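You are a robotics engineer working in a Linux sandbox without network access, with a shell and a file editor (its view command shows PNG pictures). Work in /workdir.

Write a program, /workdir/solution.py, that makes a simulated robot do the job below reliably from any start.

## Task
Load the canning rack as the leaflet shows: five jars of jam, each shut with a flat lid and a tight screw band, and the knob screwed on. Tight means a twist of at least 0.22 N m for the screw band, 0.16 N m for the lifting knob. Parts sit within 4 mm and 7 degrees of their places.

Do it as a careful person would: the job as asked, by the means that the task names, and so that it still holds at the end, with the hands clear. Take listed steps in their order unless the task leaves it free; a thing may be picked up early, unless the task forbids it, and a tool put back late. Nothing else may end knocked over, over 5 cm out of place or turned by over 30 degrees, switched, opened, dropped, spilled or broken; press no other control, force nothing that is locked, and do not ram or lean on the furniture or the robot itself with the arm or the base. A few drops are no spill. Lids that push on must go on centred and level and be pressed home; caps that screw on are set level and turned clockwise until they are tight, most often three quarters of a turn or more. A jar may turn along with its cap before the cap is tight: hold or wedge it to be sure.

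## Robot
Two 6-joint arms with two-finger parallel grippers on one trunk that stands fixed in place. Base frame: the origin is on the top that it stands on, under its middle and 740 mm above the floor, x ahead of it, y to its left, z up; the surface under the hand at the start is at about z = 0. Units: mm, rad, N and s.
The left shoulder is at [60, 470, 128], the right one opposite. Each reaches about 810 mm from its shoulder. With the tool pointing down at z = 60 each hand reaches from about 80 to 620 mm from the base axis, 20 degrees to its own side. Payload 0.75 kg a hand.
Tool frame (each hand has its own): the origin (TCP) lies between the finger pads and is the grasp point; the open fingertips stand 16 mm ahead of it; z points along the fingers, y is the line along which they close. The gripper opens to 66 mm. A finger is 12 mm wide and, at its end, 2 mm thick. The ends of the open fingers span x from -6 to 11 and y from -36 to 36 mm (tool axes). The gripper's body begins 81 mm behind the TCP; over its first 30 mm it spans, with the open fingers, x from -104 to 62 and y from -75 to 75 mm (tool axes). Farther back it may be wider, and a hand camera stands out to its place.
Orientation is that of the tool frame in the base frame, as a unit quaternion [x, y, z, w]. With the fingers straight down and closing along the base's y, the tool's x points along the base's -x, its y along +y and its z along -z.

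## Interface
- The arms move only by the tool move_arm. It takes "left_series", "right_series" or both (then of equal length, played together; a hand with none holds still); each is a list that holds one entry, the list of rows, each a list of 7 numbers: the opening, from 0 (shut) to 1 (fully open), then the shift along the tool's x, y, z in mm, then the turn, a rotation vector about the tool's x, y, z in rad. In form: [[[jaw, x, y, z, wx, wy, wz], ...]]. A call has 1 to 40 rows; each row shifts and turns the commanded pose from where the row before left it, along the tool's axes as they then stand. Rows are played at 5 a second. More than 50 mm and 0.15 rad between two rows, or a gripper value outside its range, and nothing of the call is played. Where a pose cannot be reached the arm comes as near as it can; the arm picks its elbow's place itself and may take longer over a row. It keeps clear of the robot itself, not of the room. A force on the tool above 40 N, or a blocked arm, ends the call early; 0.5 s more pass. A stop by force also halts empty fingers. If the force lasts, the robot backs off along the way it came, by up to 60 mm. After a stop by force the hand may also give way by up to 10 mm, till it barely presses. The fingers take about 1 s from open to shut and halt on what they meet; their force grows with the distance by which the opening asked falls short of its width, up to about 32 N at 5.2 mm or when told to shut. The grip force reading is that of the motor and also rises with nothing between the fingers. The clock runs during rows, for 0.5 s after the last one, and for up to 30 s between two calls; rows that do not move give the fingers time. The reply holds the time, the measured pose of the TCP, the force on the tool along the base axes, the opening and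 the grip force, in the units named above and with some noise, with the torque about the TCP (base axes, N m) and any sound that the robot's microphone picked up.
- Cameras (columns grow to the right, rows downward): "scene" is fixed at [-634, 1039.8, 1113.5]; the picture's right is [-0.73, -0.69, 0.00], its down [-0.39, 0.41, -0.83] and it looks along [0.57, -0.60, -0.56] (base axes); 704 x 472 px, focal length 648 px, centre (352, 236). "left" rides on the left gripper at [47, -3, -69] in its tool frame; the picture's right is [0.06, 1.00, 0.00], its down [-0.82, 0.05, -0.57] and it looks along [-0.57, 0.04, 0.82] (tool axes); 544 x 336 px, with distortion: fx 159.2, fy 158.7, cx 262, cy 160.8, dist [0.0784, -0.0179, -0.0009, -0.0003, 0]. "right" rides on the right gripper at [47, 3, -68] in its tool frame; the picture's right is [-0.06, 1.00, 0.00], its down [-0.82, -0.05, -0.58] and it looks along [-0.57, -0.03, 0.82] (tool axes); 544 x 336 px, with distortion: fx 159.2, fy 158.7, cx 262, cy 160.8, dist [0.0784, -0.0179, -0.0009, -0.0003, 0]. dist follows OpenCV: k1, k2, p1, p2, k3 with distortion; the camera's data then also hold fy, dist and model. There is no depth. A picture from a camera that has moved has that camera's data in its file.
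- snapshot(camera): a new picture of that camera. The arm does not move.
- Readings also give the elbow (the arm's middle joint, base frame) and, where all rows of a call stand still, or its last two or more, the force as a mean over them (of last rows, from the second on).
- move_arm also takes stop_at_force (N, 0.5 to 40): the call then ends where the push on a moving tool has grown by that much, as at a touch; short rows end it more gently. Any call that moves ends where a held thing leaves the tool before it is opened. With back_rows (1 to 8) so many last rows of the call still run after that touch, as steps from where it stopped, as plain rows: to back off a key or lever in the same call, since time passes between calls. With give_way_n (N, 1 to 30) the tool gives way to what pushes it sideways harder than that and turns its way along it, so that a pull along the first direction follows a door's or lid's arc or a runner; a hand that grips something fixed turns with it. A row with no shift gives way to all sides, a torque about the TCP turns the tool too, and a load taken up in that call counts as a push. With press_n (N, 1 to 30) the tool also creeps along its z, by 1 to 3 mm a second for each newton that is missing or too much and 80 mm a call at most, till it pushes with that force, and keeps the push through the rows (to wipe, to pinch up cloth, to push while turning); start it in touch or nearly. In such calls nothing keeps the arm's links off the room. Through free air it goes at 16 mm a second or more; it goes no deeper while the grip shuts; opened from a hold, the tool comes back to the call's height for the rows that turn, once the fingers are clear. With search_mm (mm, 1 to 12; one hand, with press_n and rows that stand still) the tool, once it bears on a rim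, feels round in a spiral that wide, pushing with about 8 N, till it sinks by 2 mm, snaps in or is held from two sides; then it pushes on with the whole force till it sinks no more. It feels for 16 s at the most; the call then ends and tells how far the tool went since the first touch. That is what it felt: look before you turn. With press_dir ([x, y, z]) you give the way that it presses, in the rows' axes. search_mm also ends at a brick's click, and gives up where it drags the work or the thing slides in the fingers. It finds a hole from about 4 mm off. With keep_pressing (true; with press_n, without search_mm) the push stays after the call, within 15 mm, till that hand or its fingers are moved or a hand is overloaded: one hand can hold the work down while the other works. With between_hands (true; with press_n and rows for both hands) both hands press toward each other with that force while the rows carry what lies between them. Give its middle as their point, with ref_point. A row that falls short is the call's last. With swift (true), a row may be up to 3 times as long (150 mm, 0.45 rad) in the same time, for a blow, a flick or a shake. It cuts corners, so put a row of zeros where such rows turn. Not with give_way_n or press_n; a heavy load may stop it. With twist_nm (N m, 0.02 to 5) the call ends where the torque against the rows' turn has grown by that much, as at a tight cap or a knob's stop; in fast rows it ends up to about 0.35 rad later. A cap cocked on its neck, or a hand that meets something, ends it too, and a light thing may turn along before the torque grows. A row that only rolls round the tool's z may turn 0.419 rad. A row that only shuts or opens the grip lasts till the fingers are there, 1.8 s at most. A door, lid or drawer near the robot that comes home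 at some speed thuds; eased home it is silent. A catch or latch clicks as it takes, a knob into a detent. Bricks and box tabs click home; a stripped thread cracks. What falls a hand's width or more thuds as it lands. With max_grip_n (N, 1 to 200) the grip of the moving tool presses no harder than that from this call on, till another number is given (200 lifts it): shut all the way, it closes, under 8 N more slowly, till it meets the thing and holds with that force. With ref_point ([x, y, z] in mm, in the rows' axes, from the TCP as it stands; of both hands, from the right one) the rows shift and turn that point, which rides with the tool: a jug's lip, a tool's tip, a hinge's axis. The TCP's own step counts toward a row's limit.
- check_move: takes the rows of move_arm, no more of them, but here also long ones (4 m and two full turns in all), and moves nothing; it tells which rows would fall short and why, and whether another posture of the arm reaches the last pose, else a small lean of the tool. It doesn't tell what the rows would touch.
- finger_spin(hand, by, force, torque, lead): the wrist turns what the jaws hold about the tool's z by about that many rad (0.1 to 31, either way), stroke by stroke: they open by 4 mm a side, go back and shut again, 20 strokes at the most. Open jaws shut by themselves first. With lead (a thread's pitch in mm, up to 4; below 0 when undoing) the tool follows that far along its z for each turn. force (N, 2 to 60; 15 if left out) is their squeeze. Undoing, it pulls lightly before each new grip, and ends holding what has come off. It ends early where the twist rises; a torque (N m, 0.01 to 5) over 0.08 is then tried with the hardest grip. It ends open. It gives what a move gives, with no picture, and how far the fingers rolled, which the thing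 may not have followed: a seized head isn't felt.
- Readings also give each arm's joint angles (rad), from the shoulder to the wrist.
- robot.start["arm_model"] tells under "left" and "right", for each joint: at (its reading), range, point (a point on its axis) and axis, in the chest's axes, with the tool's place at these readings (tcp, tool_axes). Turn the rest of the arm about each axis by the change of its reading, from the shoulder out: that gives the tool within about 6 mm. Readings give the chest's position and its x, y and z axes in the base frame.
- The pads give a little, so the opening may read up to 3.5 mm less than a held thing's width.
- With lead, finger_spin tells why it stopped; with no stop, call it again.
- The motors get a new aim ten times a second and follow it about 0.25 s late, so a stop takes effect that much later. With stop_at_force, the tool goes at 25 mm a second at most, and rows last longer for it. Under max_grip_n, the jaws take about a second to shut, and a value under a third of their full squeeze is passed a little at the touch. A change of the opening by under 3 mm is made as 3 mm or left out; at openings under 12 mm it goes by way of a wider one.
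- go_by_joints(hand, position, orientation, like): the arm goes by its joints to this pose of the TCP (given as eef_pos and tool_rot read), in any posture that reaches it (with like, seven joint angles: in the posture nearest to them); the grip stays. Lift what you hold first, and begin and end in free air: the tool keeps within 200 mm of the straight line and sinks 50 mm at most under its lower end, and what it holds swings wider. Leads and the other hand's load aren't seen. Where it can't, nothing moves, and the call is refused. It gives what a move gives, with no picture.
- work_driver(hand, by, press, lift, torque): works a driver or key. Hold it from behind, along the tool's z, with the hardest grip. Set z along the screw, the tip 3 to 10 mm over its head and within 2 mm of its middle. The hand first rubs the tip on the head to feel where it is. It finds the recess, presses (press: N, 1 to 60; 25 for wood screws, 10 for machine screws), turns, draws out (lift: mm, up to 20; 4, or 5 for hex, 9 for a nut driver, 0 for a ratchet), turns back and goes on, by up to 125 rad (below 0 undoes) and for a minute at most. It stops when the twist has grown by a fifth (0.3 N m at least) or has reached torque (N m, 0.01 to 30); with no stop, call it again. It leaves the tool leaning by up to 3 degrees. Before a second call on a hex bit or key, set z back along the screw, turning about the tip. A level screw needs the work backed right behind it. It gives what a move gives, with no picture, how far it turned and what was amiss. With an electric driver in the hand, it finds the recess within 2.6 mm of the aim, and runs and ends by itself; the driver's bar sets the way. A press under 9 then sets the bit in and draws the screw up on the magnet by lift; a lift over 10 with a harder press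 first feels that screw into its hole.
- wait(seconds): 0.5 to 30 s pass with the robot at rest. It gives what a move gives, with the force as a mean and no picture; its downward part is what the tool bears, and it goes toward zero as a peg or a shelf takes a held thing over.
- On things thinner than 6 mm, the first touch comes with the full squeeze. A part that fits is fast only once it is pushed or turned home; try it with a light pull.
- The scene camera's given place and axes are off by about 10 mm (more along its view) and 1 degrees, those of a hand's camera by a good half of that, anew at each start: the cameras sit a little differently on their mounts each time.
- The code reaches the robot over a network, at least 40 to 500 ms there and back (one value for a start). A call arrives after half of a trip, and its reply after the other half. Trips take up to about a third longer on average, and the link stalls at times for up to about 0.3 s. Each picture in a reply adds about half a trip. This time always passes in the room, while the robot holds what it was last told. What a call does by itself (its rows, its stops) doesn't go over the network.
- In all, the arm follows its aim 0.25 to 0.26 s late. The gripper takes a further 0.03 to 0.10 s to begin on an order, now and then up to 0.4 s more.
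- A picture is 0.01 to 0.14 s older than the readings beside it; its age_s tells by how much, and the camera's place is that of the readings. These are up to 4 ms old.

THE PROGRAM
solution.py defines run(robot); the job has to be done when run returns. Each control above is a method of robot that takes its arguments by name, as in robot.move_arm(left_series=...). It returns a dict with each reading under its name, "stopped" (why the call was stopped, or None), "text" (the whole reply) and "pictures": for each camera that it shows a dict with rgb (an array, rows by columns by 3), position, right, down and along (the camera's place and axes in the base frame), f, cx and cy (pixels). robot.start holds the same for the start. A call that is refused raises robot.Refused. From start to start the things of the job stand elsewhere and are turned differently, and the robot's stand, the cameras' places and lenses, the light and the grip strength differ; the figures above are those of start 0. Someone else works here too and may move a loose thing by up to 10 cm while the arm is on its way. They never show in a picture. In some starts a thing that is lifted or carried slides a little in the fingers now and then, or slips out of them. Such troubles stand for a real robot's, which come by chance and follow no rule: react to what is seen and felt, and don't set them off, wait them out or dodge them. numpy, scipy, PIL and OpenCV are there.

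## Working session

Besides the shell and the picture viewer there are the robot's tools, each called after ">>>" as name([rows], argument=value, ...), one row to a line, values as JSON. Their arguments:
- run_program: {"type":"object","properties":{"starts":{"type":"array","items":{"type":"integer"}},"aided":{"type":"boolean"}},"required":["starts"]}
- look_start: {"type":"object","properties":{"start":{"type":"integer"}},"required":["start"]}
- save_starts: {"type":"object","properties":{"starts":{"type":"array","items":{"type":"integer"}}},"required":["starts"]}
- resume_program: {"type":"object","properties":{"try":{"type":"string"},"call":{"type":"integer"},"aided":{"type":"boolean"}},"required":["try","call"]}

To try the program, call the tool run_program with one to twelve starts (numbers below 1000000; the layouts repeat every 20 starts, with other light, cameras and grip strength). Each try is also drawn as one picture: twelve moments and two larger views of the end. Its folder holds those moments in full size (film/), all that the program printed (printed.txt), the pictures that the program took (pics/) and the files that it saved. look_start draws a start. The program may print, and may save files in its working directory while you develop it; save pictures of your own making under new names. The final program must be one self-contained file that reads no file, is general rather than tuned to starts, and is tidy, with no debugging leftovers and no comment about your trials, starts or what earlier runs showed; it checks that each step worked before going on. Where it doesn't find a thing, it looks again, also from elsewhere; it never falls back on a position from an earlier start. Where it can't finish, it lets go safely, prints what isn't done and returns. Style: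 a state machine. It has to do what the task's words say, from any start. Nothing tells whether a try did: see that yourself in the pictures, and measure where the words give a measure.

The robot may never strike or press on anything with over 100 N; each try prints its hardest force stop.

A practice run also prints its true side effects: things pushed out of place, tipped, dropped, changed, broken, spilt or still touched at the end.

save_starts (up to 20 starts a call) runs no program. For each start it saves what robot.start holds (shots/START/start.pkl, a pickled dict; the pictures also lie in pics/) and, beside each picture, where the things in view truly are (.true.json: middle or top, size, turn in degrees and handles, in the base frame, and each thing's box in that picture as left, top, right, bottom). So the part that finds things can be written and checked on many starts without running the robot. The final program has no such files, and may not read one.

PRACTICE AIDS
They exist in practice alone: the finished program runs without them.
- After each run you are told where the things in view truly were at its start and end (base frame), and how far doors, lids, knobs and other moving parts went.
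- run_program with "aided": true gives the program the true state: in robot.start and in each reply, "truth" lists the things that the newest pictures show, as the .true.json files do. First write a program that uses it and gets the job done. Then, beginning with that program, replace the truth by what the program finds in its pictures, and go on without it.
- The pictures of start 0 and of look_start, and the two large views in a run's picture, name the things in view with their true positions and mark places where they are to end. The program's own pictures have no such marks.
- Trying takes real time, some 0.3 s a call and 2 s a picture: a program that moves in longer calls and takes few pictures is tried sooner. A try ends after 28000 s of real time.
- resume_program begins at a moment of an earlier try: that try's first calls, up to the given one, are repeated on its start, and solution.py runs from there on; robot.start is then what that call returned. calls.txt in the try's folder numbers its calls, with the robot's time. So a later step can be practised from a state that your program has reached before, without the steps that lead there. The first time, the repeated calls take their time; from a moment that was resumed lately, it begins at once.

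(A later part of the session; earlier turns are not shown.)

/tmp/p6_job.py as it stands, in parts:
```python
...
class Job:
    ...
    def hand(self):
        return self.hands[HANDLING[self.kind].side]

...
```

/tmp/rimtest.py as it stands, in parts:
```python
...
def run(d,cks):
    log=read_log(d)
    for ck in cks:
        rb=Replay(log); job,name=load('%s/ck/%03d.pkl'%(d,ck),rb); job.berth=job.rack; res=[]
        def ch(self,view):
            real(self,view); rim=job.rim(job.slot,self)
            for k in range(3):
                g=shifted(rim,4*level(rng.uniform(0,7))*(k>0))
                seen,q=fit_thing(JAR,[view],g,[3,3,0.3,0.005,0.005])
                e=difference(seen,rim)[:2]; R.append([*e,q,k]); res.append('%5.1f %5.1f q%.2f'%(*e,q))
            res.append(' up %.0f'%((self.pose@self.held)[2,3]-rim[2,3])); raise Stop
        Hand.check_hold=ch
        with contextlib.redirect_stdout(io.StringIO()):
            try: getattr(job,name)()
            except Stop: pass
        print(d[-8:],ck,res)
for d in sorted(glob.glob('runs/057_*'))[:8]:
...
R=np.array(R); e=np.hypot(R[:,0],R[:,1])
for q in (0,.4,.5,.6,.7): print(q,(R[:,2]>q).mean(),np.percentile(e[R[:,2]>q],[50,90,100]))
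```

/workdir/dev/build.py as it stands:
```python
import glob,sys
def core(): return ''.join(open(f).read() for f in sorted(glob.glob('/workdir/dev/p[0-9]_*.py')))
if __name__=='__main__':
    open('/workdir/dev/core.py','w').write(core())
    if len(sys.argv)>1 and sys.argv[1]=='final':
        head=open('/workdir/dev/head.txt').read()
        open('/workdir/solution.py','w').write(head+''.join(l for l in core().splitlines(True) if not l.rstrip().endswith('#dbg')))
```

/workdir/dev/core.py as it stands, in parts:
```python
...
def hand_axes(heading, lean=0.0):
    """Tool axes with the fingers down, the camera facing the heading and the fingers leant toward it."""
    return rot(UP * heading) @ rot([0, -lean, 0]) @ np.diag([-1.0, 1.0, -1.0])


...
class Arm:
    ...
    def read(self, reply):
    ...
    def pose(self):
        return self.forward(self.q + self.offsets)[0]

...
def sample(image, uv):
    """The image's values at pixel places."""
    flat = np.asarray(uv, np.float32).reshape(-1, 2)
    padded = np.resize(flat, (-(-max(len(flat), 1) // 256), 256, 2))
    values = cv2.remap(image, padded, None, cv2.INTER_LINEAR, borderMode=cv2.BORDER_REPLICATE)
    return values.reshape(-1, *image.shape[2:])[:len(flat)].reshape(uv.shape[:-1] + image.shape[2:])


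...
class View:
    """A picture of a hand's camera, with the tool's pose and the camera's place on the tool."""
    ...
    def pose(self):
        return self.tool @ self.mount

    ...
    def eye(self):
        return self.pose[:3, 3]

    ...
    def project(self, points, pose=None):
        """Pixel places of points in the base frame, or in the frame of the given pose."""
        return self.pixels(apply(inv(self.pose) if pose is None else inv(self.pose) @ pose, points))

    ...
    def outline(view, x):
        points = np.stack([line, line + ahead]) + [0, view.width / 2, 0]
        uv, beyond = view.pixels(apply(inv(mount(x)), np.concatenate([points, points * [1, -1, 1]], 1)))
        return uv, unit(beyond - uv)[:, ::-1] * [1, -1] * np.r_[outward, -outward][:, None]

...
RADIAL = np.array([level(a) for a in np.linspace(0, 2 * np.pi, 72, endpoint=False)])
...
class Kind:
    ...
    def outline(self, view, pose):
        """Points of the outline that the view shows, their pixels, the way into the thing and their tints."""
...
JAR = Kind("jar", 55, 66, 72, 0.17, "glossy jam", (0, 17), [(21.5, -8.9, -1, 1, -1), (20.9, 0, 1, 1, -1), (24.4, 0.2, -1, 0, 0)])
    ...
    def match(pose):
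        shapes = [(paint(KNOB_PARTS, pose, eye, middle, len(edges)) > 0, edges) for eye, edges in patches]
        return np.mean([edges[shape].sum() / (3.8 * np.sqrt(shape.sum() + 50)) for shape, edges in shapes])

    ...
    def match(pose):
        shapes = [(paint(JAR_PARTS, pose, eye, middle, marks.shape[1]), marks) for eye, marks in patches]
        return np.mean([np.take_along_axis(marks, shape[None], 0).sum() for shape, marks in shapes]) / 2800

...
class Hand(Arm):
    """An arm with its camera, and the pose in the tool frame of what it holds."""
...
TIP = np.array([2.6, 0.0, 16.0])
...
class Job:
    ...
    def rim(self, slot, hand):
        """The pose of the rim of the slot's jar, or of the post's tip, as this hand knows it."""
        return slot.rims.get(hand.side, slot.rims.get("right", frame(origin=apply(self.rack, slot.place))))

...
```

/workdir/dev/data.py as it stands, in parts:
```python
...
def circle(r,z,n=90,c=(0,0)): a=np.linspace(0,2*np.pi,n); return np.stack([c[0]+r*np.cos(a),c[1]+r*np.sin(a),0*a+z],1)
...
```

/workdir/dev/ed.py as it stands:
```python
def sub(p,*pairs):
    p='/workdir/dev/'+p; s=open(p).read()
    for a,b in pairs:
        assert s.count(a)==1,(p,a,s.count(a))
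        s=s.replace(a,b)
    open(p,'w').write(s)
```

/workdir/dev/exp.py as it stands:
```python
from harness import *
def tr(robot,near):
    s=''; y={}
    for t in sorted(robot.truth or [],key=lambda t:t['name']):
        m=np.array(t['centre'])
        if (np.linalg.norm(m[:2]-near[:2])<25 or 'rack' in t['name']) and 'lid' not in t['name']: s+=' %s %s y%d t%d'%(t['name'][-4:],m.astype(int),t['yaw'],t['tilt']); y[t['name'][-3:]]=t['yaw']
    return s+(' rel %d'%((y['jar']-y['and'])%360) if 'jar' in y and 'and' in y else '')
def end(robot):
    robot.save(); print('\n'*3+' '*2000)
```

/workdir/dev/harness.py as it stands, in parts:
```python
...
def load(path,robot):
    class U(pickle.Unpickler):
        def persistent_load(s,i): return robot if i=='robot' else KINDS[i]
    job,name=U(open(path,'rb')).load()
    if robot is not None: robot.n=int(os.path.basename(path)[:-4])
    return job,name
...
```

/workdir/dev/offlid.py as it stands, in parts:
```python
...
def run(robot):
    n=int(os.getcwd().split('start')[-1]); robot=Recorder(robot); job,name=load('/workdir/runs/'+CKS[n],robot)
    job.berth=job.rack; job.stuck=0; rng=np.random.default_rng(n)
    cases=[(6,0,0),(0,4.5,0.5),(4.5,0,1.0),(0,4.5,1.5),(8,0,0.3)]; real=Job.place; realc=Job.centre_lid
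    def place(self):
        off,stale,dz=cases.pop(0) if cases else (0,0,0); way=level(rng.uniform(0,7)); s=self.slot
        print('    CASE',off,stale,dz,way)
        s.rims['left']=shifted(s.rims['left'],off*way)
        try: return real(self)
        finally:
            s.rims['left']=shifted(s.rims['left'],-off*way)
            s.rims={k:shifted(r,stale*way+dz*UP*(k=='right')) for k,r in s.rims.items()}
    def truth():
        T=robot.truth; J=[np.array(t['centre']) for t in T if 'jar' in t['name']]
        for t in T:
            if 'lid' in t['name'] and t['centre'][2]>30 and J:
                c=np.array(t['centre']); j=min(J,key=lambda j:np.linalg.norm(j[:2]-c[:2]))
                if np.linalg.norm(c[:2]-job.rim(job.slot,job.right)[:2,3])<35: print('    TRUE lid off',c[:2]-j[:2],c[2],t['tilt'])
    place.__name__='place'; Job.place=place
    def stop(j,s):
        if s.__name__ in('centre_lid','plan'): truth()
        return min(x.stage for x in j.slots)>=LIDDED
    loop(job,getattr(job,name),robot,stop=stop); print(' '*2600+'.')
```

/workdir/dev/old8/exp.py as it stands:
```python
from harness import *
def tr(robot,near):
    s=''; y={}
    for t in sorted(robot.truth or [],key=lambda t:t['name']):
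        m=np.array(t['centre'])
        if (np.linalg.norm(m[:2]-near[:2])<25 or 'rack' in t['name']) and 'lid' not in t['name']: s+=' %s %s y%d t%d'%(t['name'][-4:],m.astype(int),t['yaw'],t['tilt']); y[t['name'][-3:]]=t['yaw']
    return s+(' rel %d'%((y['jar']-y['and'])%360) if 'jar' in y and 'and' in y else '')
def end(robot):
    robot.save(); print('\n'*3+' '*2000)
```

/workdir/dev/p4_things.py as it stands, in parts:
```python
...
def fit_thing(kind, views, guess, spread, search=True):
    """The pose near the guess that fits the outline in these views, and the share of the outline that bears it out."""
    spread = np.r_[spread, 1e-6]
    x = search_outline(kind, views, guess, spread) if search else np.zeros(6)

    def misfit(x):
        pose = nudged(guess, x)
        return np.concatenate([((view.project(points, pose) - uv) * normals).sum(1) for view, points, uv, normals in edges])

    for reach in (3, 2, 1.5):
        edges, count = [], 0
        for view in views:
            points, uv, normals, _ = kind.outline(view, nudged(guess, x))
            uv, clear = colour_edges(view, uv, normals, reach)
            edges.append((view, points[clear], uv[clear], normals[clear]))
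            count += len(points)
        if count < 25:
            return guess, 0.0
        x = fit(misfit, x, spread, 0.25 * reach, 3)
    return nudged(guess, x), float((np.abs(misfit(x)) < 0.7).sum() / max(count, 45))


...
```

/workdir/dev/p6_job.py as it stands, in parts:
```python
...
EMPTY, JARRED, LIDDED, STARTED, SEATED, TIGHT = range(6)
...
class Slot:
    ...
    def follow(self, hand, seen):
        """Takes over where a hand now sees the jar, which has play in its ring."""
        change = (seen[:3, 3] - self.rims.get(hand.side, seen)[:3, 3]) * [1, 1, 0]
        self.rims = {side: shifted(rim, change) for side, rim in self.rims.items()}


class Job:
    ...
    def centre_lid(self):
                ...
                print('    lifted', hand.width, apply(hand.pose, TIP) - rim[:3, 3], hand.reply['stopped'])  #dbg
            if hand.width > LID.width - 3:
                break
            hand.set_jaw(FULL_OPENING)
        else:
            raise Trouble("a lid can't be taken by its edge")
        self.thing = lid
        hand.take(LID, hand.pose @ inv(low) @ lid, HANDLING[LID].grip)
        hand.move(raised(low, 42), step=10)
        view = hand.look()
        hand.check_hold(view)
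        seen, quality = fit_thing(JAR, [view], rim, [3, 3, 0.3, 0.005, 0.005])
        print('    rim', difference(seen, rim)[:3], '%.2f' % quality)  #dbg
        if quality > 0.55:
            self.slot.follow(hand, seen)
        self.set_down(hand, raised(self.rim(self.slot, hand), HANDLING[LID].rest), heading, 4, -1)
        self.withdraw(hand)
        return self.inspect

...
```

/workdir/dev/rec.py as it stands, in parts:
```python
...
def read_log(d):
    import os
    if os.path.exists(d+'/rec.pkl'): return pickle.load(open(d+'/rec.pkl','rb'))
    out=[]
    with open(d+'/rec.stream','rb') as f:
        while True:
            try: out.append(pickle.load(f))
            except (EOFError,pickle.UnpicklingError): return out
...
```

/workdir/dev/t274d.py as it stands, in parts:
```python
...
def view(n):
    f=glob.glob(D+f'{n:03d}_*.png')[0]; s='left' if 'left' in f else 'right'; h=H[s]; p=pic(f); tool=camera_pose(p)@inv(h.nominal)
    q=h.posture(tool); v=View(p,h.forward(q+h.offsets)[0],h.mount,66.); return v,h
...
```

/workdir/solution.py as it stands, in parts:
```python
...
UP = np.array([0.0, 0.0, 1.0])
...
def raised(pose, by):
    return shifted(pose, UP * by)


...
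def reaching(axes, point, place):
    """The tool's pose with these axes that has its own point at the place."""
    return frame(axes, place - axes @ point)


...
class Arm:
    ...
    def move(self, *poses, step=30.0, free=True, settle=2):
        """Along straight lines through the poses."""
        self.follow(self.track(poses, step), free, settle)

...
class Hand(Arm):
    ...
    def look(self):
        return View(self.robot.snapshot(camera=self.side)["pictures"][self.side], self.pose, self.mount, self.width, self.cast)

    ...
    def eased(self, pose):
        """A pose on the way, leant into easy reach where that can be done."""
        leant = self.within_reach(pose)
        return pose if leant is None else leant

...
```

View /workdir/v/a.png

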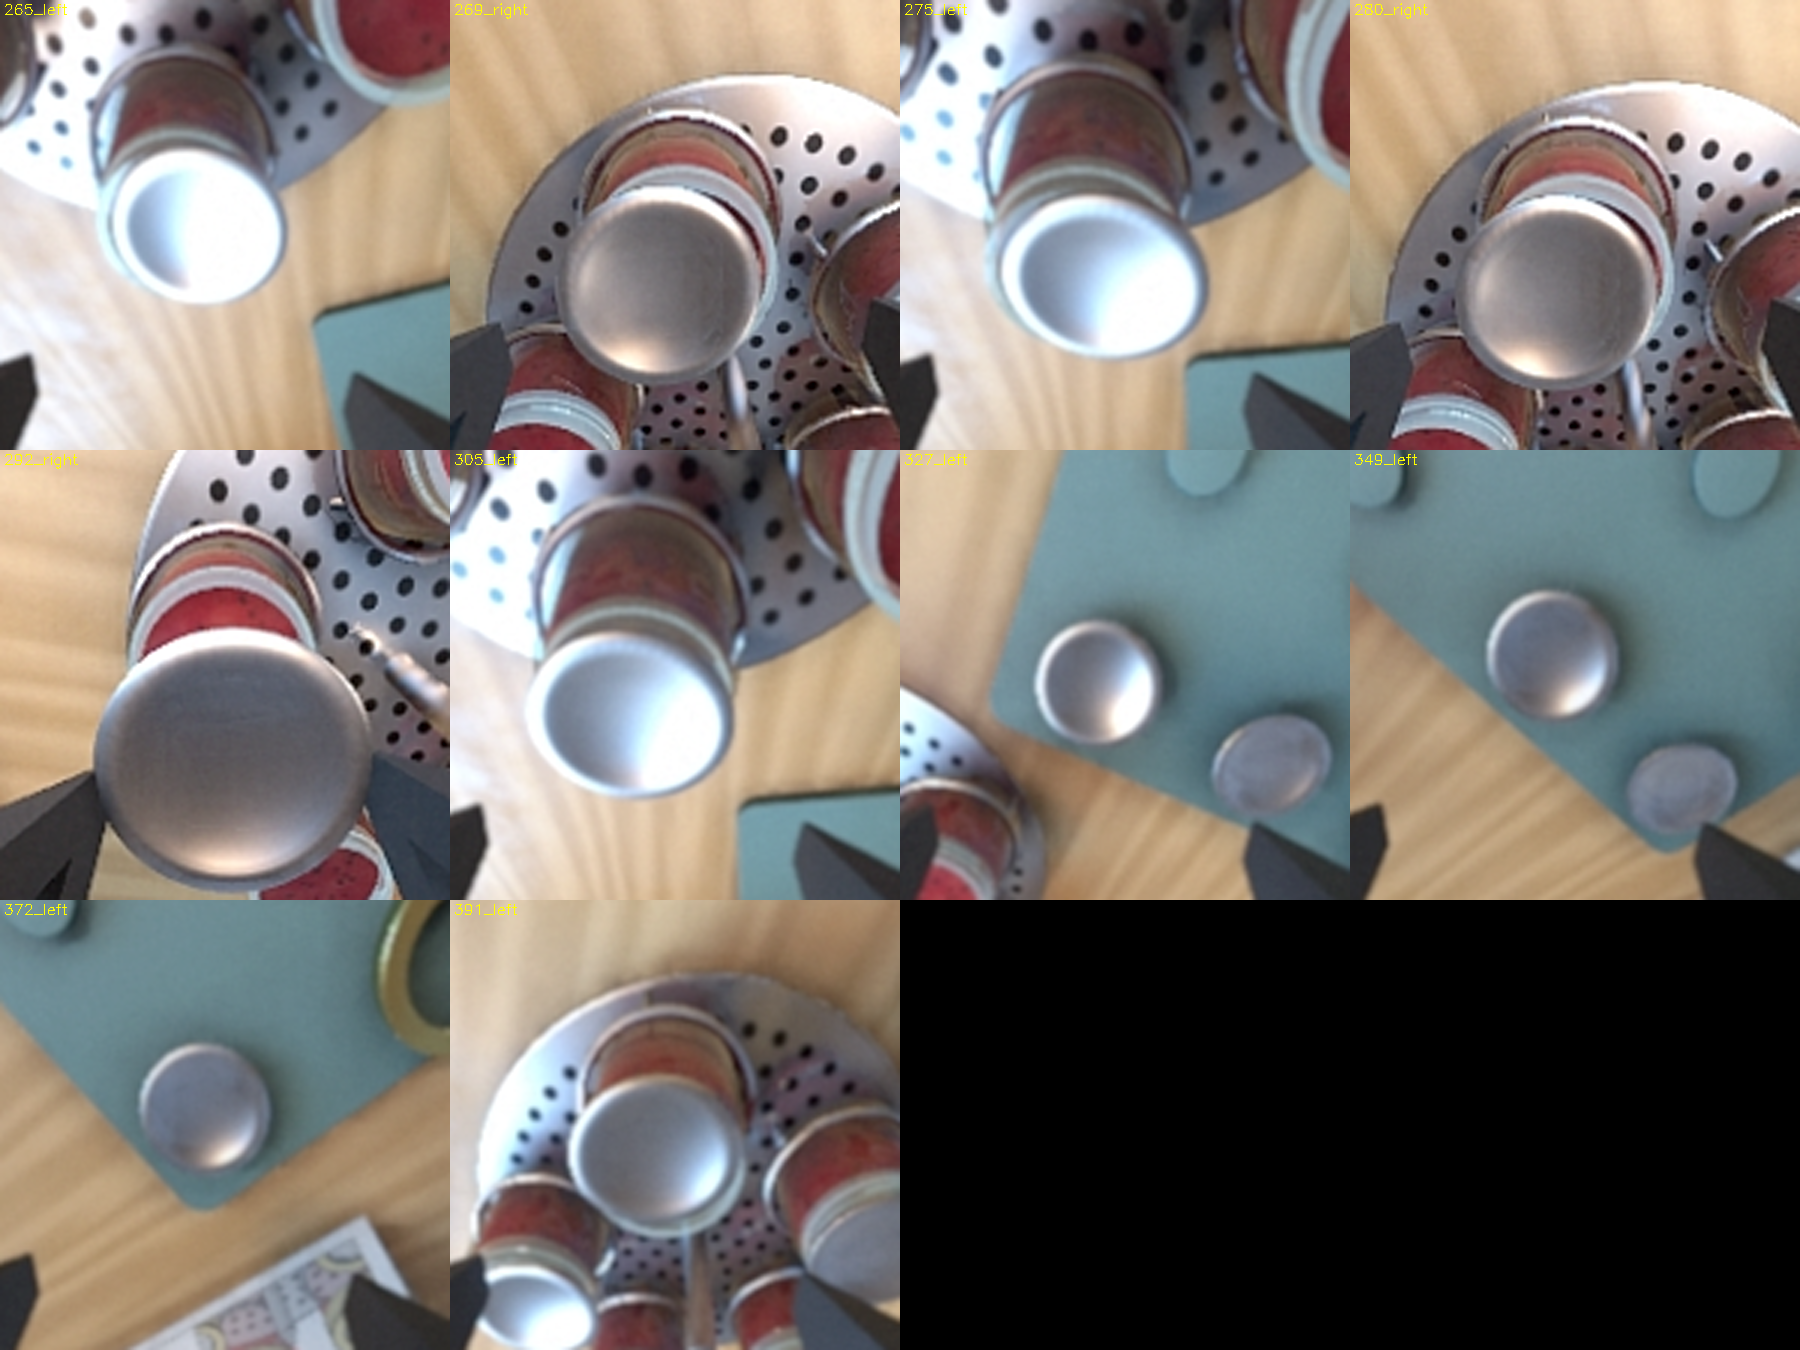

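```bash
cd /workdir/dev; python3 - <<'E'
from ed import sub
sub('p4_things.py',("        if count < 25:\n","        if count < 14:\n"))
E
python3 build.py; cd ..; sed -i 's/except Stop: pass/except (Stop,Trouble): pass/; s/for q in (0,.4,.5,.6,.7)/for q in (0,.25,.3,.35,.4,.5)/; s/\[:8\]/[:12]/; s/^        print(d\[-8:\],ck,res)/        R and max(np.hypot(*r[:2]) for r in R[-3:])>1.2 and print(d[-8:],ck,res)/' /tmp/rimtest.py; timeout 560 python3 /tmp/rimtest.py; grep -n "fit_thing\|fit_standing" dev/p[56]_*.py | cut -c1-170
```

```text
start284 457 ['  0.0   0.0 q0.00', '  1.5  -3.7 q0.00', ' -3.2  -2.5 q0.00', ' up 32']
start284 479 ['  0.0   0.0 q0.00', '  3.4  -2.2 q0.00', '  4.0   0.1 q0.00', ' up 32']
start284 509 [' -0.2   0.4 q0.44', ' -0.2   0.4 q0.44', '  1.5  -3.7 q0.00', ' up 33']
start285 288 ['  0.0   0.0 q0.00', ' -3.6   1.8 q0.00', '  3.1   2.6 q0.00', ' up 32']
start285 310 ['  0.0   0.0 q0.00', '  0.3  -4.0 q0.00', ' -0.6  -3.9 q0.00', ' up 31']
start286 348 ['  0.0   0.0 q0.00', '  4.0  -0.2 q0.00', '  3.9   1.0 q0.00', ' up 30']
start286 375 ['  0.0   0.0 q0.00', ' -2.6  -3.0 q0.00', ' -2.5   3.1 q0.00', ' up 32']
start287 280 ['  0.0   0.0 q0.00', '  4.0  -0.6 q0.00', '  3.7   1.6 q0.00', ' up 33']
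start287 302 ['  0.0   0.0 q0.00', '  2.0   3.5 q0.00', ' -4.0  -0.0 q0.00', ' up 33']
start289 261 ['  0.0   0.0 q0.00', ' -4.0  -0.3 q0.00', '  2.2  -3.3 q0.00', ' up 31']
start289 289 [' -0.0   0.4 q0.38', ' -0.0   0.4 q0.36', '  2.8  -2.8 q0.00', ' up 36']
start290 300 ['  0.0   0.0 q0.00', '  3.3   2.2 q0.00', '  3.7   1.6 q0.00', ' up 32']
start290 321 ['  0.0   0.0 q0.00', '  3.5   2.0 q0.00', '  4.0  -0.2 q0.00', ' up 34']
start290 344 ['  0.0   0.0 q0.00', ' -3.9  -0.9 q0.00', ' -0.2   4.0 q0.00', ' up 32']
start291 269 ['  0.0   0.0 q0.00', '  1.6  -3.7 q0.00', ' -1.6  -3.7 q0.00', ' up 33']
start291 290 ['  0.0   0.0 q0.00', '  1.3  -3.8 q0.00', '  4.0   0.4 q0.00', ' up 35']
start291 310 ['  0.0   0.0 q0.00', ' -3.6  -1.7 q0.00', '  3.9   0.9 q0.00', ' up 33']
start292 302 ['  0.0   0.0 q0.00', ' -1.0   3.9 q0.00', ' -0.5   4.0 q0.00', ' up 30']
start292 323 ['  0.0   0.0 q0.00', ' -0.0   4.0 q0.00', '  2.6   3.1 q0.00', ' up 31']
start292 349 ['  0.0   0.0 q0.00', ' -2.3  -3.3 q0.00', ' -3.0  -2.7 q0.00', ' up 27']
start293 282 ['  0.0   0.0 q0.00', ' -3.4   2.1 q0.00', ' -3.0  -2.7 q0.00', ' up 32']
start293 305 ['  0.0   0.0 q0.00', '  3.8  -1.4 q0.00', '  2.1   3.4 q0.00', ' up 34']
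start294 261 ['  0.0   0.0 q0.00', ' -1.4   3.8 q0.00', '  0.8  -3.9 q0.00', ' up 31']
start294 309 ['  0.0   0.0 q0.00', ' -3.6   1.8 q0.00', ' -4.0   0.5 q0.00', ' up 32']
start295 278 ['  0.0   0.0 q0.00', ' -3.6  -1.7 q0.00', ' -3.0   2.7 q0.00', ' up 32']
start295 306 ['  0.0   0.0 q0.00', ' -2.4   3.2 q0.00', '  1.2   3.8 q0.00', ' up 31']
0 0.5819209039548022 [0.25 0.46 1.01]
0.25 0.5819209039548022 [0.25 0.46 1.01]
0.3 0.5819209039548022 [0.25 0.46 1.01]
0.35 0.5480225988700564 [0.25 0.45 1.01]
0.4 0.4858757062146893 [0.25 0.46 1.01]
0.5 0.4067796610169492 [0.23 0.45 1.01]
dev/p5_hand.py:191:        seen, quality = fit_thing(kind, [view], inv(self.pose) @ guess, [spread, spread, spread / 2 + 0.3, 0.025, 0.025])
dev/p5_hand.py:202:        held, quality = fit_thing(self.kind, [own], self.held, [1.5, 0.5, 1.5, 0.015, 0.06])
dev/p5_hand.py:204:            fits = [fit_thing(self.kind, [own], shifted(self.held, slide * down), [4, 0.5, 4, 0.03, 0.2]) for slide in (0, 8, 16)]
dev/p6_job.py:173:                seen, quality = fit_thing(kind, [view], top, [1.5, 1.5, 1, 0.01, 0.01])
dev/p6_job.py:315:            seen, quality = fit_thing(kind, [view], top, spread)
dev/p6_job.py:806:            seen, quality = fit_thing(kind, [view], seat, [2.5, 2.5, 0.5, 0.01, 0.01] if kind is LID else [2.5, 2.5, 2.5, 0.05, 0.05])
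dev/p6_job.py:821:            self.thing, quality = fit_thing(kind, [view], seat, [6, 6, 4, 0.15, 0.15])
dev/p6_job.py:864:        seen, quality = fit_thing(JAR, [view], rim, [3, 3, 0.3, 0.005, 0.005])
dev/p6_job.py:899:        seen, quality = fit_thing(BAND, [hand.look()], raised(top, -BAND_TRAVEL), [2.5, 2.5, 2.5, 0.03, 0.03])
dev/p6_job.py:940:        top, quality = fit_thing(BAND, [turner.look()], guess, [2.5, 2.5, 1.5, 0.02, 0.02])
```

```bash
cd /workdir/dev; python3 - <<'E'
from ed import sub
sub('p6_job.py',("""        if quality > 0.55:
            self.slot.follow(hand, seen)""","""        if quality > 0.3:  # the lid hides most of the rim
            self.slot.follow(hand, seen)"""))
sub('offlid.py',("        try: return real(self)\n","        try:\n            real(self); s.shifts=1; return self.centre_lid\n"),("(6,0,0),(0,4.5,0.5),(4.5,0,1.0),(0,4.5,1.5),(8,0,0.3)","(6,0,0.6),(0,4,1.0),(4.5,0,1.4),(0,4,1.8),(8,0,-0.8)"))
E
python3 build.py; cd ..; cp dev/offlid.py solution.py
```

```text
(no output)
```

>>> resume_program(try="057_start287", call=209, aided=true)

```text
start 287: the program ran to its end; ended at 1004 s after 312 calls; force stops 0; side effects: none; picture: runs/069_start287/film.png
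truly, at the start (base frame, mm): canning rack middle [325.0, -65.0, 50.0], turned -90.0 degrees; canning jar middle [233.0, -224.0, 41.0], turned 124.0 degrees; flat lid middle [238.0, 107.0, 19.0], turned 88.0 degrees; canning jar middle [336.0, -242.0, 41.0], turned 92.0 degrees; flat lid middle [322.0, 104.0, 19.0], turned 88.0 degrees; canning jar middle [446.0, -219.0, 41.0], turned 176.0 degrees; flat lid middle [406.0, 100.0, 19.0], turned 88.0 degrees; canning jar middle [200.0, -365.0, 38.0], turned -142.0 degrees; flat lid middle [242.0, 189.0, 19.0], turned 88.0 degrees; canning jar middle [384.0, -366.0, 41.0], turned 69.0 degrees; flat lid middle [326.0, 186.0, 19.0], turned 88.0 degrees; screw band middle [245.0, 271.0, 16.0], turned 88.0 degrees; screw band middle [329.0, 268.0, 16.0], turned 88.0 degrees; screw band middle [413.0, 279.0, 16.0], turned -151.0 degrees; screw band middle [218.0, 395.0, 12.0], turned -47.0 degrees; screw band middle [337.0, 390.0, 15.0], turned 128.0 degrees
truly, at the end (base frame, mm): canning rack middle [211.0, -42.0, 50.0], turned -113.0 degrees; canning jar middle [258.0, 11.0, 39.0], turned 136.0 degrees; flat lid middle [205.0, -111.0, 72.0], turned 47.0 degrees; canning jar middle [174.0, 17.0, 39.0], turned -173.0 degrees; flat lid middle [147.0, -58.0, 74.0], turned 100.0 degrees; canning jar middle [274.0, -70.0, 39.0], turned -133.0 degrees; flat lid middle [259.0, 7.0, 74.0], turned 63.0 degrees; canning jar middle [143.0, -57.0, 39.0], turned 33.0 degrees; flat lid middle [175.0, 17.0, 72.0], turned 92.0 degrees; canning jar middle [205.0, -111.0, 39.0], turned 131.0 degrees; flat lid middle [278.0, -69.0, 74.0], turned 74.0 degrees; screw band middle [245.0, 271.0, 16.0], turned 88.0 degrees; screw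 band middle [329.0, 268.0, 16.0], turned 88.0 degrees; screw band middle [413.0, 279.0, 16.0], turned -151.0 degrees; screw band middle [218.0, 395.0, 12.0], turned -47.0 degrees; screw band middle [337.0, 390.0, 15.0], turned 128.0 degrees
                                                                                                                                                                                                                                                                                                                                                                                                                                                                                                                                                                                                                                                                                                                                                                                                                                                                                                                                                                                                                                                                                                                                                                                                                                                                                                                                                                                                                                                                                                                                                                                                                                                                                                                                                                                                                                                                                                                                                                                                                                                                                                                                                                                                                                              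                                                                                                                                                                                                                                                                                                                                                    .
```

```bash
cd /workdir; cp dev/final_065.py solution.py; grep -E 'CASE|TRUE|edge|lifted|rim |look|placed|badly|^[a-z_]+:|centre_lid|NOTE|Error|end' runs/069_start287/printed.txt | cut -c1-150
```

```text
    CASE 6 0 0.6 [ 0.95 -0.32  0.  ]
[241] centre_lid lid 4 t=457
    TRUE lid off [ 6. -2.] 74.0 6
    look lid [ 202.  -116.3   77.6] [ 0.03 -2.45  0.99  0.03 -0.04] 0.60 1.00
    look lid [ 203.9 -115.6   77.4] [ 1.94 -1.76  0.84  0.01  0.  ] 0.53 1.00
    look lid [ 208.6 -117.    77.4] [ 6.58 -3.15  0.8   0.03 -0.07] 0.41 1.00
centre_lid: a lid doesn't show on its jar
    placed [ 208.1 -116.    76.5] [ 6.33 -3.04  1.42 -0.01 -0.01] 0.53 0.89 jam 0.000
[258] centre_lid lid 4 t=493
    TRUE lid off [ 6. -2.] 74.0 6
    look lid [ 207.2 -115.2   77.3] [ 5.16 -1.32  0.68  0.04 -0.03] 0.49 1.00
    look lid [ 203.5 -115.6   77.3] [ 1.48 -1.76  0.71 -0.02  0.03] 0.74 1.00
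    edge 48.7 [ 1.98 -2.9   2.33]
    lifted 48.7 [ 2.1  -3.58  7.83] None
    rim [0. 0. 0.] 0.00
    placed [ 200.4 -111.4   75.4] [-1.34  1.55  0.31 -0.   -0.01] 0.60 1.00 jam 0.000
    TRUE lid off [0. 0.] 72.0 0
    CASE 0 4 1.0 [ 0.28 -0.96  0.  ]
[311] centre_lid lid 0 t=598
    TRUE lid off [0. 1.] 72.0 0
    look lid [271.3 -71.7  77.5] [-2.47  2.31  0.52  0.1  -0.03] 0.71 1.00
    edge 43.4 [-3.59  1.24  1.64]
    edge 43.7 [-1.41  2.76  1.99]
    edge 48.7 [-1.74  3.47  0.09]
    NOTE 337 stopped in row 4 (right hand): the held thing left the tool; the commanded pose is now the measured one
    lifted 44.0 [-4.48  1.01  5.47] stopped in row 4 (right hand): the held thing left the tool; the commanded pose is now the measured one
    edge 49.0 [-3.23  1.29 -2.52]
    lifted 48.7 [-3.65  0.57  1.55] None
    rim [0. 0. 0.] 0.00
    placed [275.2 -71.3  76.4] [ 1.07  2.74  1.53 -0.   -0.03] 0.83 1.00 jam 0.000
    TRUE lid off [4. 1.] 74.0 4
    CASE 4.5 0 1.4 [1.   0.04 0.  ]
[381] centre_lid lid 3 t=732
    TRUE lid off [ 5. -2.] 74.0 5
    look lid [140.  -60.6  78.5] [ 1.61 -1.38  1.11  0.07 -0.02] 0.43 1.00
    look lid [141.9 -60.3  77.8] [ 3.5  -1.07  0.39 -0.    0.05] 0.63 1.00
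    edge 48.7 [ 4.3  -0.32  2.01]
    lifted 48.7 [ 4.28 -0.78  8.55] None
    rim [0. 0. 0.] 0.00
    placed [140.4 -55.   76.1] [ 0.46  2.96  0.76 -0.01 -0.01] 0.38 0.99 jam 0.000
    TRUE lid off [ 4. -1.] 74.0 4
    CASE 0 4 1.8 [ 0.27 -0.96  0.  ]
[433] centre_lid lid 1 t=833
    TRUE lid off [0. 0.] 72.0 0
    look lid [253.8   6.6  77.9] [-2.35  1.73  0.07  0.04 -0.05] 0.78 1.00
    edge 44.5 [-4.23  1.2   5.3 ]
    edge 43.7 [-3.16  0.89  0.59]
    edge 48.7 [-2.64  3.28  0.09]
    lifted 48.7 [-1.63  6.99 10.62] None
    rim [0. 0. 0.] 0.00
    placed [257.    4.6  77. ] [ 0.62 -0.19  1.52 -0.02  0.  ] 0.66 0.97 jam 0.000
    TRUE lid off [ 1. -4.] 74.0 5
    CASE 8 0 -0.8 [ 0.73 -0.68  0.  ]
[496] centre_lid lid 2 t=952
    TRUE lid off [ 4. -5.] 74.0 7
    look lid [173.4  13.6  76.4] [ 0.79 -3.01  1.21  0.02  0.02] 0.66 0.99
    edge 48.7 [ 1.16 -3.99  1.02]
    lifted 48.7 [ 0.35 -7.84  3.58] None
    rim [0. 0. 0.] 0.00
    placed [171.3  17.5  76.9] [-1.84  0.91  1.45 -0.02 -0.01] 0.71 0.99 jam 0.000
    TRUE lid off [1. 0.] 72.0 0
[521] end [2, 2, 2, 2, 2] 0
```

```bash
cd /workdir; cat > /tmp/rim2.py <<'E'
import sys,glob,io,contextlib,re; sys.path.insert(0,'/workdir/dev')
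from exp import *
import core
from rec import read_log
class Stop(Exception): pass
class Replay:
    class Refused(Exception): pass
    def __init__(s,log,n0): s.log=log; s.start=log[0][2]; s.n=0; s.by={k['n']:r for _,k,r in log[1:]}
    def __getattr__(s,name):
        def g(**k): s.n+=1; return s.by[s.n]
        return g
real=Hand.check_hold; ims=[]
d='runs/069_start287'; log=read_log(d)
for ck in (258,311,381,433,496):
    rb=Replay(log,0); job,name=load('%s/ck/%03d.pkl'%(d,ck),rb)
    def ch(self,view):
        real(self,view); rim=job.rim(job.slot,self)
        pts,uv,n,t=JAR.outline(view,rim)
        im=np.clip(view.rgb*(0.6+0.4*view.free[...,None]),0,255).astype(np.uint8)[20:200,170:350,::-1]; im=cv2.resize(im,None,fx=3,fy=3,interpolation=cv2.INTER_CUBIC)
        for u in view.project(20.9*RADIAL,rim): cv2.circle(im,tuple(((u-[170,20]+.5)*3).astype(int)),1,(255,0,0),-1)
        for u in uv: cv2.circle(im,tuple(((u-[170,20]+.5)*3).astype(int)),2,(0,255,0),-1)
        ims.append(im); print(len(pts),(self.pose@self.held)[:3,3]-rim[:3,3],file=sys.stderr); raise Stop
    Hand.check_hold=ch
    with contextlib.redirect_stdout(io.StringIO()):
        try: getattr(job,name)()
        except Stop: pass
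ims.append(ims[0]*0)
cv2.imwrite('v/a.png',np.vstack([np.hstack(ims[:3]),np.hstack(ims[3:6])]))
E
python3 /tmp/rim2.py
```

```text
0 [ 0.53 -1.75 44.58]
20 [-4.43 -0.79 40.56]
0 [ 3.88 -0.25 46.  ]
18 [-0.11  2.43 46.97]
0 [-0.63 -7.11 42.95]
```

View /workdir/v/a.png

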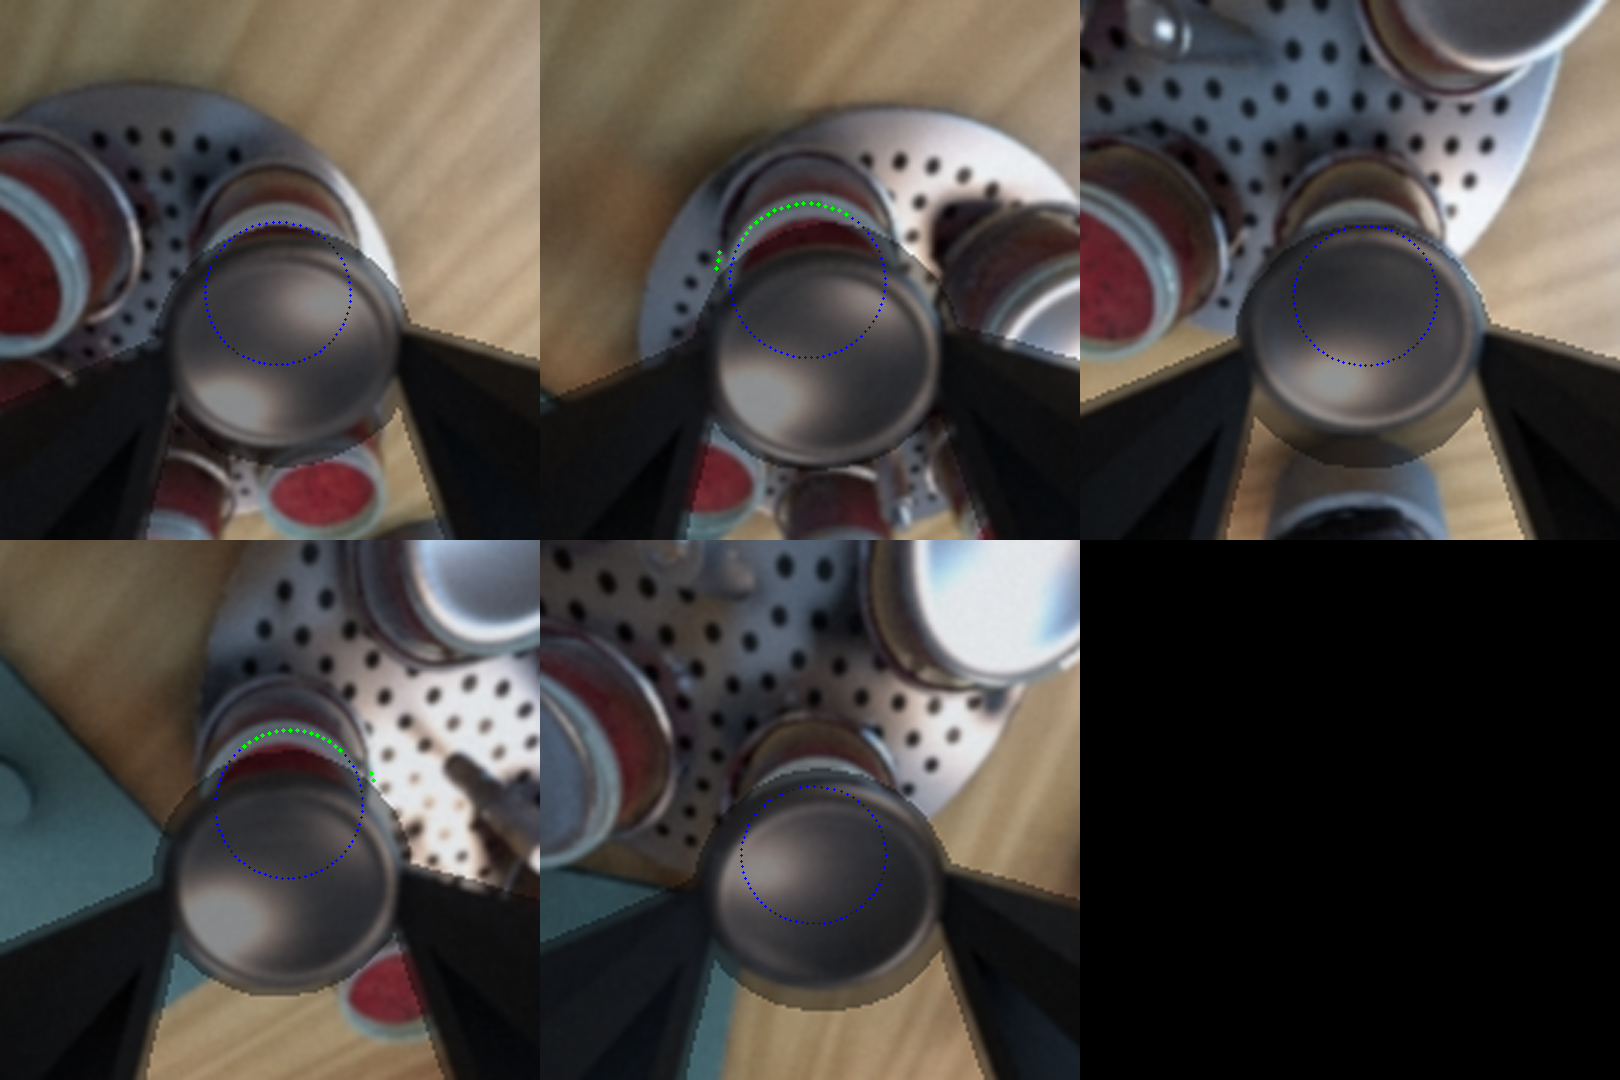

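```bash
cd /workdir; sed -n 95,140p dev/p3_view.py; grep -n "def hand_axes" -A8 dev/p1_base.py; cat dev/liddata.py dev/lidtest.py | head -90; python3 - <<'E'
import sys; sys.path.insert(0,'dev')
from core import *
for l in (-.3,0,.3): print(l, hand_axes(0,l)@(np.array([47,0,-69])-TIP))
E
```

```text
        masks = {"jam": jam, "glossy jam": jam | ((light > 1.2) & (red > 0.15) & (red + blue > 0.09)),
                 "steel": (red + blue > -0.07) & (red < 0.22) & (blue > -0.14) & (self.grey > 50),
                 "gold": (blue < -0.16) & (red + blue < -0.16),
                 "black": (light < 0.58) & (red + blue > -0.1) & (red < 0.3),
                 "wood": wood, "table": wood | teal}
        return {name: blur(mask.astype(np.float32), 0.7) for name, mask in masks.items()}

    def pixels(self, local):
        """Pixel places of points in the camera's frame."""
        k1, k2, p1, p2 = self.dist[:4]
        depth = np.maximum(local[..., 2], 1.0)
        x, y = local[..., 0] / depth, local[..., 1] / depth
        r2 = np.minimum(x * x + y * y, 3.6)
        gain = 1 + r2 * (k1 + r2 * k2)
        return np.stack([x * gain + 2 * p1 * x * y + p2 * (r2 + 2 * x * x),
                         y * gain + p1 * (r2 + 2 * y * y) + 2 * p2 * x * y], -1) * self.focal + self.centre

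    def project(self, points, pose=None):
        """Pixel places of points in the base frame, or in the frame of the given pose."""
        return self.pixels(apply(inv(self.pose) if pose is None else inv(self.pose) @ pose, points))

    def rays(self, uv):
        local = np.concatenate([(uv - self.centre) / self.focal, np.ones(uv.shape[:-1] + (1,))], -1)
        for _ in range(8):
            local[..., :2] += 0.9 * (uv - self.pixels(local)) / self.focal
        return unit(local @ self.pose[:3, :3].T)

    def on_plane(self, uv, height, pose=np.eye(4)):
        """Where the pixels' rays meet the plane at this height, in the frame of the pose."""
        eye, rays = apply(inv(pose), self.eye), self.rays(uv) @ pose[:3, :3]
        return eye + rays * ((height - eye[2]) / np.minimum(rays[..., 2:], -1e-3))

    def beside_fingers(self):
        """1 for the pixels that show neither the fingers nor the picture's border."""
        free = np.zeros(self.grey.shape, np.uint8)
        free[3:-3, 3:-3] = 1
        shares = np.linspace(0, 1.15, 12)[:, None]
        far, _, near = FINGER[:, :1] + shares * (FINGER[:, 1:] - FINGER[:, :1])
        for side in (1, -1):
            outline = (np.vstack([far[::-1], FINGER[1, 1:], near]) + [0, self.width / 2, 0]) * [1, side, 1]
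            uv = self.project(outline, self.tool)
            edge = self.centre[0] + side * 900
            uv = np.vstack([uv, [[edge, uv[-1, 1] - 25], [edge, 900], [uv[0, 0], 900]]])
            cv2.fillPoly(free, [uv.round().astype(np.int32)], 0)
        return cv2.erode(free, np.ones((5, 5), np.uint8)).astype(np.float32)

98:def hand_axes(heading, lean=0.0):
99-    """Tool axes with the fingers down, the camera facing the heading and the fingers leant toward it."""
100-    return rot(UP * heading) @ rot([0, -lean, 0]) @ np.diag([-1.0, 1.0, -1.0])
101-
102-
103-def reaching(axes, point, place):
104-    """The tool's pose with these axes that has its own point at the place."""
105-    return frame(axes, place - axes @ point)
106-
from calib import *
import glob,re
out=[]
for d in sorted(glob.glob('/workdir/runs/02[4-9]_*')):
    T=open(d+'/printed.txt').read()
    ns=[int(n) for n in re.findall(r'\[(\d+)\] inspect lid',T)]
    if not ns or not os.path.exists(d+'/rec.stream'): continue
    log=read_log(d)
    for n in ns:
        if n+1>=len(log) or log[n+1][0]!='snapshot' or not os.path.exists(d+'/ck/%03d.pkl'%n): continue
        job,name=load(d+'/ck/%03d.pkl'%n,None)
        if name!='inspect': continue
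        h=job.left; pic=log[n+1][2]['pictures']['left']
        out.append((d.split('/')[-1],n,{k:v for k,v in pic.items()},h.pose,h.mount,h.width,getattr(h,'cast',np.zeros(2)),job.seat))
    del log
pickle.dump(out,open('lids.pkl','wb')); print(len(out))
from harness import *
D=pickle.load(open('lids.pkl','rb'))
FAR=Kind("lid", 50, 5, 19, 0.05, "steel", (0, 23), [(25.05, 0, -1, 0, 1)])
R=[]
for d,n,pic,tool,mount,w,cast,seat in D:
    v=View(pic,tool,mount,w,cast); way=unit((seat[:3,3]-v.eye)*[1,1,0]); side=np.cross(UP,way); row=[]
    for sp in ([2.5,2.5,0.3,0.005,0.005],[4,4,0.3,0.005,0.005]):
        seen,q=fit_thing(FAR,[v],seat,sp); e=seen[:3,3]-seat[:3,3]
        row+= [e@way,e@side,e[2],q]
    R.append(row+[share_of(v,"jam",seat,[14,17,19,21]),face_share(LID,v,seat),angle(seat[:3,3]-v.eye,-UP)])
R=np.array(R); np.save('lidR.npy',R)
print(np.percentile(R,[1,5,25,50,75,95],axis=0))
for r,x in zip(R,D):
    if np.hypot(r[0],r[1])>2.2 or r[3]<0.45: print(x[0],x[1],r)
-0.3 [-17.29772255   0.          94.32469875]
0 [-44.4   0.   85. ]
0.3 [-67.53615768   0.          68.0825044 ]
```

```bash
cd /workdir; cat > /tmp/cres.py <<'E'
import sys,glob,re; sys.path.insert(0,'/workdir/dev')
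from exp import *
from rec import read_log
out=[]
for d in sorted(glob.glob('runs/057_*')+glob.glob('runs/042_*')+glob.glob('runs/068_*')+glob.glob('runs/069_*')):
    T=open(d+'/printed.txt').read(); L=T.splitlines()
    if not os.path.exists(d+'/rec.stream'): continue
    log=read_log(d); by={k['n']:(nm,k,r) for nm,k,r in log[1:]}
    for i,l in enumerate(L):
        m=re.match(r'\[(\d+)\] inspect lid',l)
        if not m: continue
        n=int(m[1])
        if n+1 not in by or by[n+1][0]!='snapshot': continue
        try:
            job,name=load(d+'/ck/%03d.pkl'%n,None)
            if name!='inspect': continue
            h=job.hands[by[n+1][1]['camera']]; h.__dict__.setdefault('foot',np.eye(4)); pic=by[n+1][2]['pictures'][h.side]
            tr=[x for x in L[i:i+5] if 'TRUE' in x]
            out.append((d[5:],n,dict(pic),h.pose,h.mount,h.width,h.cast,job.seat,tr[0][17:] if tr else ''))
        except Exception as e: print(d,n,e)
    del log,by
pickle.dump(out,open('/tmp/lids.pkl','wb')); print(len(out))
E
timeout 570 python3 /tmp/cres.py; cat > /tmp/cres2.py <<'E'
import sys; sys.path.insert(0,'/workdir/dev')
from exp import *
D=pickle.load(open('/tmp/lids.pkl','rb')); R=[]
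for d,n,pic,tool,mount,w,cast,seat,tr in D:
    v=View(pic,tool,mount,w,cast); lg=np.log(v.rgb+5); g=lg[...,1]-lg[...,0]; g2=lg[...,1]-(lg[...,0]+lg[...,2])/2
    def ring(im,r): return sample(im,v.project(RADIAL*np.reshape(r,(-1,1,1)),seat))
    base=np.median(ring(g2,[4,8,12,16]))
    a=ndimage.uniform_filter1d(ring(g2,[21,22,23]).mean(0),11,mode='wrap')-base
    R.append(a.max())
    if tr or a.max()>0.045: print(d,n,'%.3f'%a.max(),'%.3f'%base,tr)
print(np.percentile(R,[5,25,50,75,90,95,99]))
E
python3 /tmp/cres2.py
```

```text
124
057_start288 317 0.740 -0.703 
057_start289 298 0.046 -0.056 
057_start295 243 0.063 -0.032 
068_start285 226 0.052 0.000 [5. 0.] 74.0 6
068_start285 282 0.031 -0.033 [ 0. -1.] 72.0 0
068_start285 303 0.035 -0.000 [5. 0.] 74.0 4
068_start285 325 0.022 -0.032 [0. 0.] 72.0 0
068_start285 345 0.054 -0.031 [-4.  6.] 74.0 8
[0.01 0.01 0.02 0.03 0.03 0.04 0.06]
```

```bash
cd /workdir/dev; python3 - <<'E'
from ed import sub
sub('p6_job.py',("""        hand.move(raised(low, 42), step=10)
        view = hand.look()""","""        aslant = reaching(hand_axes(heading, 0.35), TIP, rim[:3, 3] + 36 * UP)  # so the camera sees under the lid
        hand.move(raised(low, 20), hand.eased(aslant), step=10)
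        view = hand.look()"""),
("""        if quality > 0.3:  # the lid hides most of the rim
""","""        if quality > 0.3:
"""))
sub('offlid.py',("(6,0,0.6),(0,4,1.0),(4.5,0,1.4),(0,4,1.8),(8,0,-0.8)","(6,0,0.3),(0,4,0.5),(4.5,0,0),(0,4,0)"),("min(x.stage for x in j.slots)>=LIDDED","sum(x.stage>=LIDDED for x in j.slots)>=4"))
E
python3 build.py; cd ..; cp dev/offlid.py solution.py
```

```text
(no output)
```

>>> resume_program(try="057_start287", call=209, aided=true)

```text
start 287: the program ran to its end; ended at 865 s after 245 calls; force stops 0; side effects: none; picture: runs/070_start287/film.png
truly, at the start (base frame, mm): canning rack middle [325.0, -65.0, 50.0], turned -90.0 degrees; canning jar middle [233.0, -224.0, 41.0], turned 124.0 degrees; flat lid middle [238.0, 107.0, 19.0], turned 88.0 degrees; canning jar middle [336.0, -242.0, 41.0], turned 92.0 degrees; flat lid middle [322.0, 104.0, 19.0], turned 88.0 degrees; canning jar middle [446.0, -219.0, 41.0], turned 176.0 degrees; flat lid middle [406.0, 100.0, 19.0], turned 88.0 degrees; canning jar middle [200.0, -365.0, 38.0], turned -142.0 degrees; flat lid middle [242.0, 189.0, 19.0], turned 88.0 degrees; canning jar middle [384.0, -366.0, 41.0], turned 69.0 degrees; flat lid middle [326.0, 186.0, 19.0], turned 88.0 degrees; screw band middle [245.0, 271.0, 16.0], turned 88.0 degrees; screw band middle [329.0, 268.0, 16.0], turned 88.0 degrees; screw band middle [413.0, 279.0, 16.0], turned -151.0 degrees; screw band middle [218.0, 395.0, 12.0], turned -47.0 degrees; screw band middle [337.0, 390.0, 15.0], turned 128.0 degrees
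truly, at the end (base frame, mm): canning rack middle [211.0, -42.0, 50.0], turned -113.0 degrees; canning jar middle [257.0, 10.0, 39.0], turned 136.0 degrees; flat lid middle [205.0, -112.0, 72.0], turned 55.0 degrees; canning jar middle [176.0, 18.0, 39.0], turned -173.0 degrees; flat lid middle [276.0, -68.0, 72.0], turned 76.0 degrees; canning jar middle [275.0, -68.0, 39.0], turned -132.0 degrees; flat lid middle [406.0, 100.0, 19.0], turned 88.0 degrees; canning jar middle [143.0, -57.0, 39.0], turned 33.0 degrees; flat lid middle [144.0, -57.0, 72.0], turned 117.0 degrees; canning jar middle [205.0, -112.0, 39.0], turned 131.0 degrees; flat lid middle [257.0, 11.0, 72.0], turned 107.0 degrees; screw band middle [245.0, 271.0, 16.0], turned 88.0 degrees; screw band middle [329.0, 268.0, 16.0], turned 88.0 degrees; screw band middle [413.0, 279.0, 16.0], turned -151.0 degrees; screw band middle [337.0, 390.0, 15.0], turned 128.0 degrees; lifting knob middle [460.0, -286.0, 21.0], turned -179.0 degrees
                                                                                                                                                                                                                                                                                                                                                                                                                                                                                                                                                                                                                                                                                                                                                                                                                                                                                                                                                                                                                                                                                                                                                                                                                                                                                                                                                                                                                               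                                                                                                                                                                                                                                                                                                                                                                                                                                                                                                                                                                                                                                                                                                                                                                                                                                                                                                                                                                                                                                                                                                                                                                   .
```

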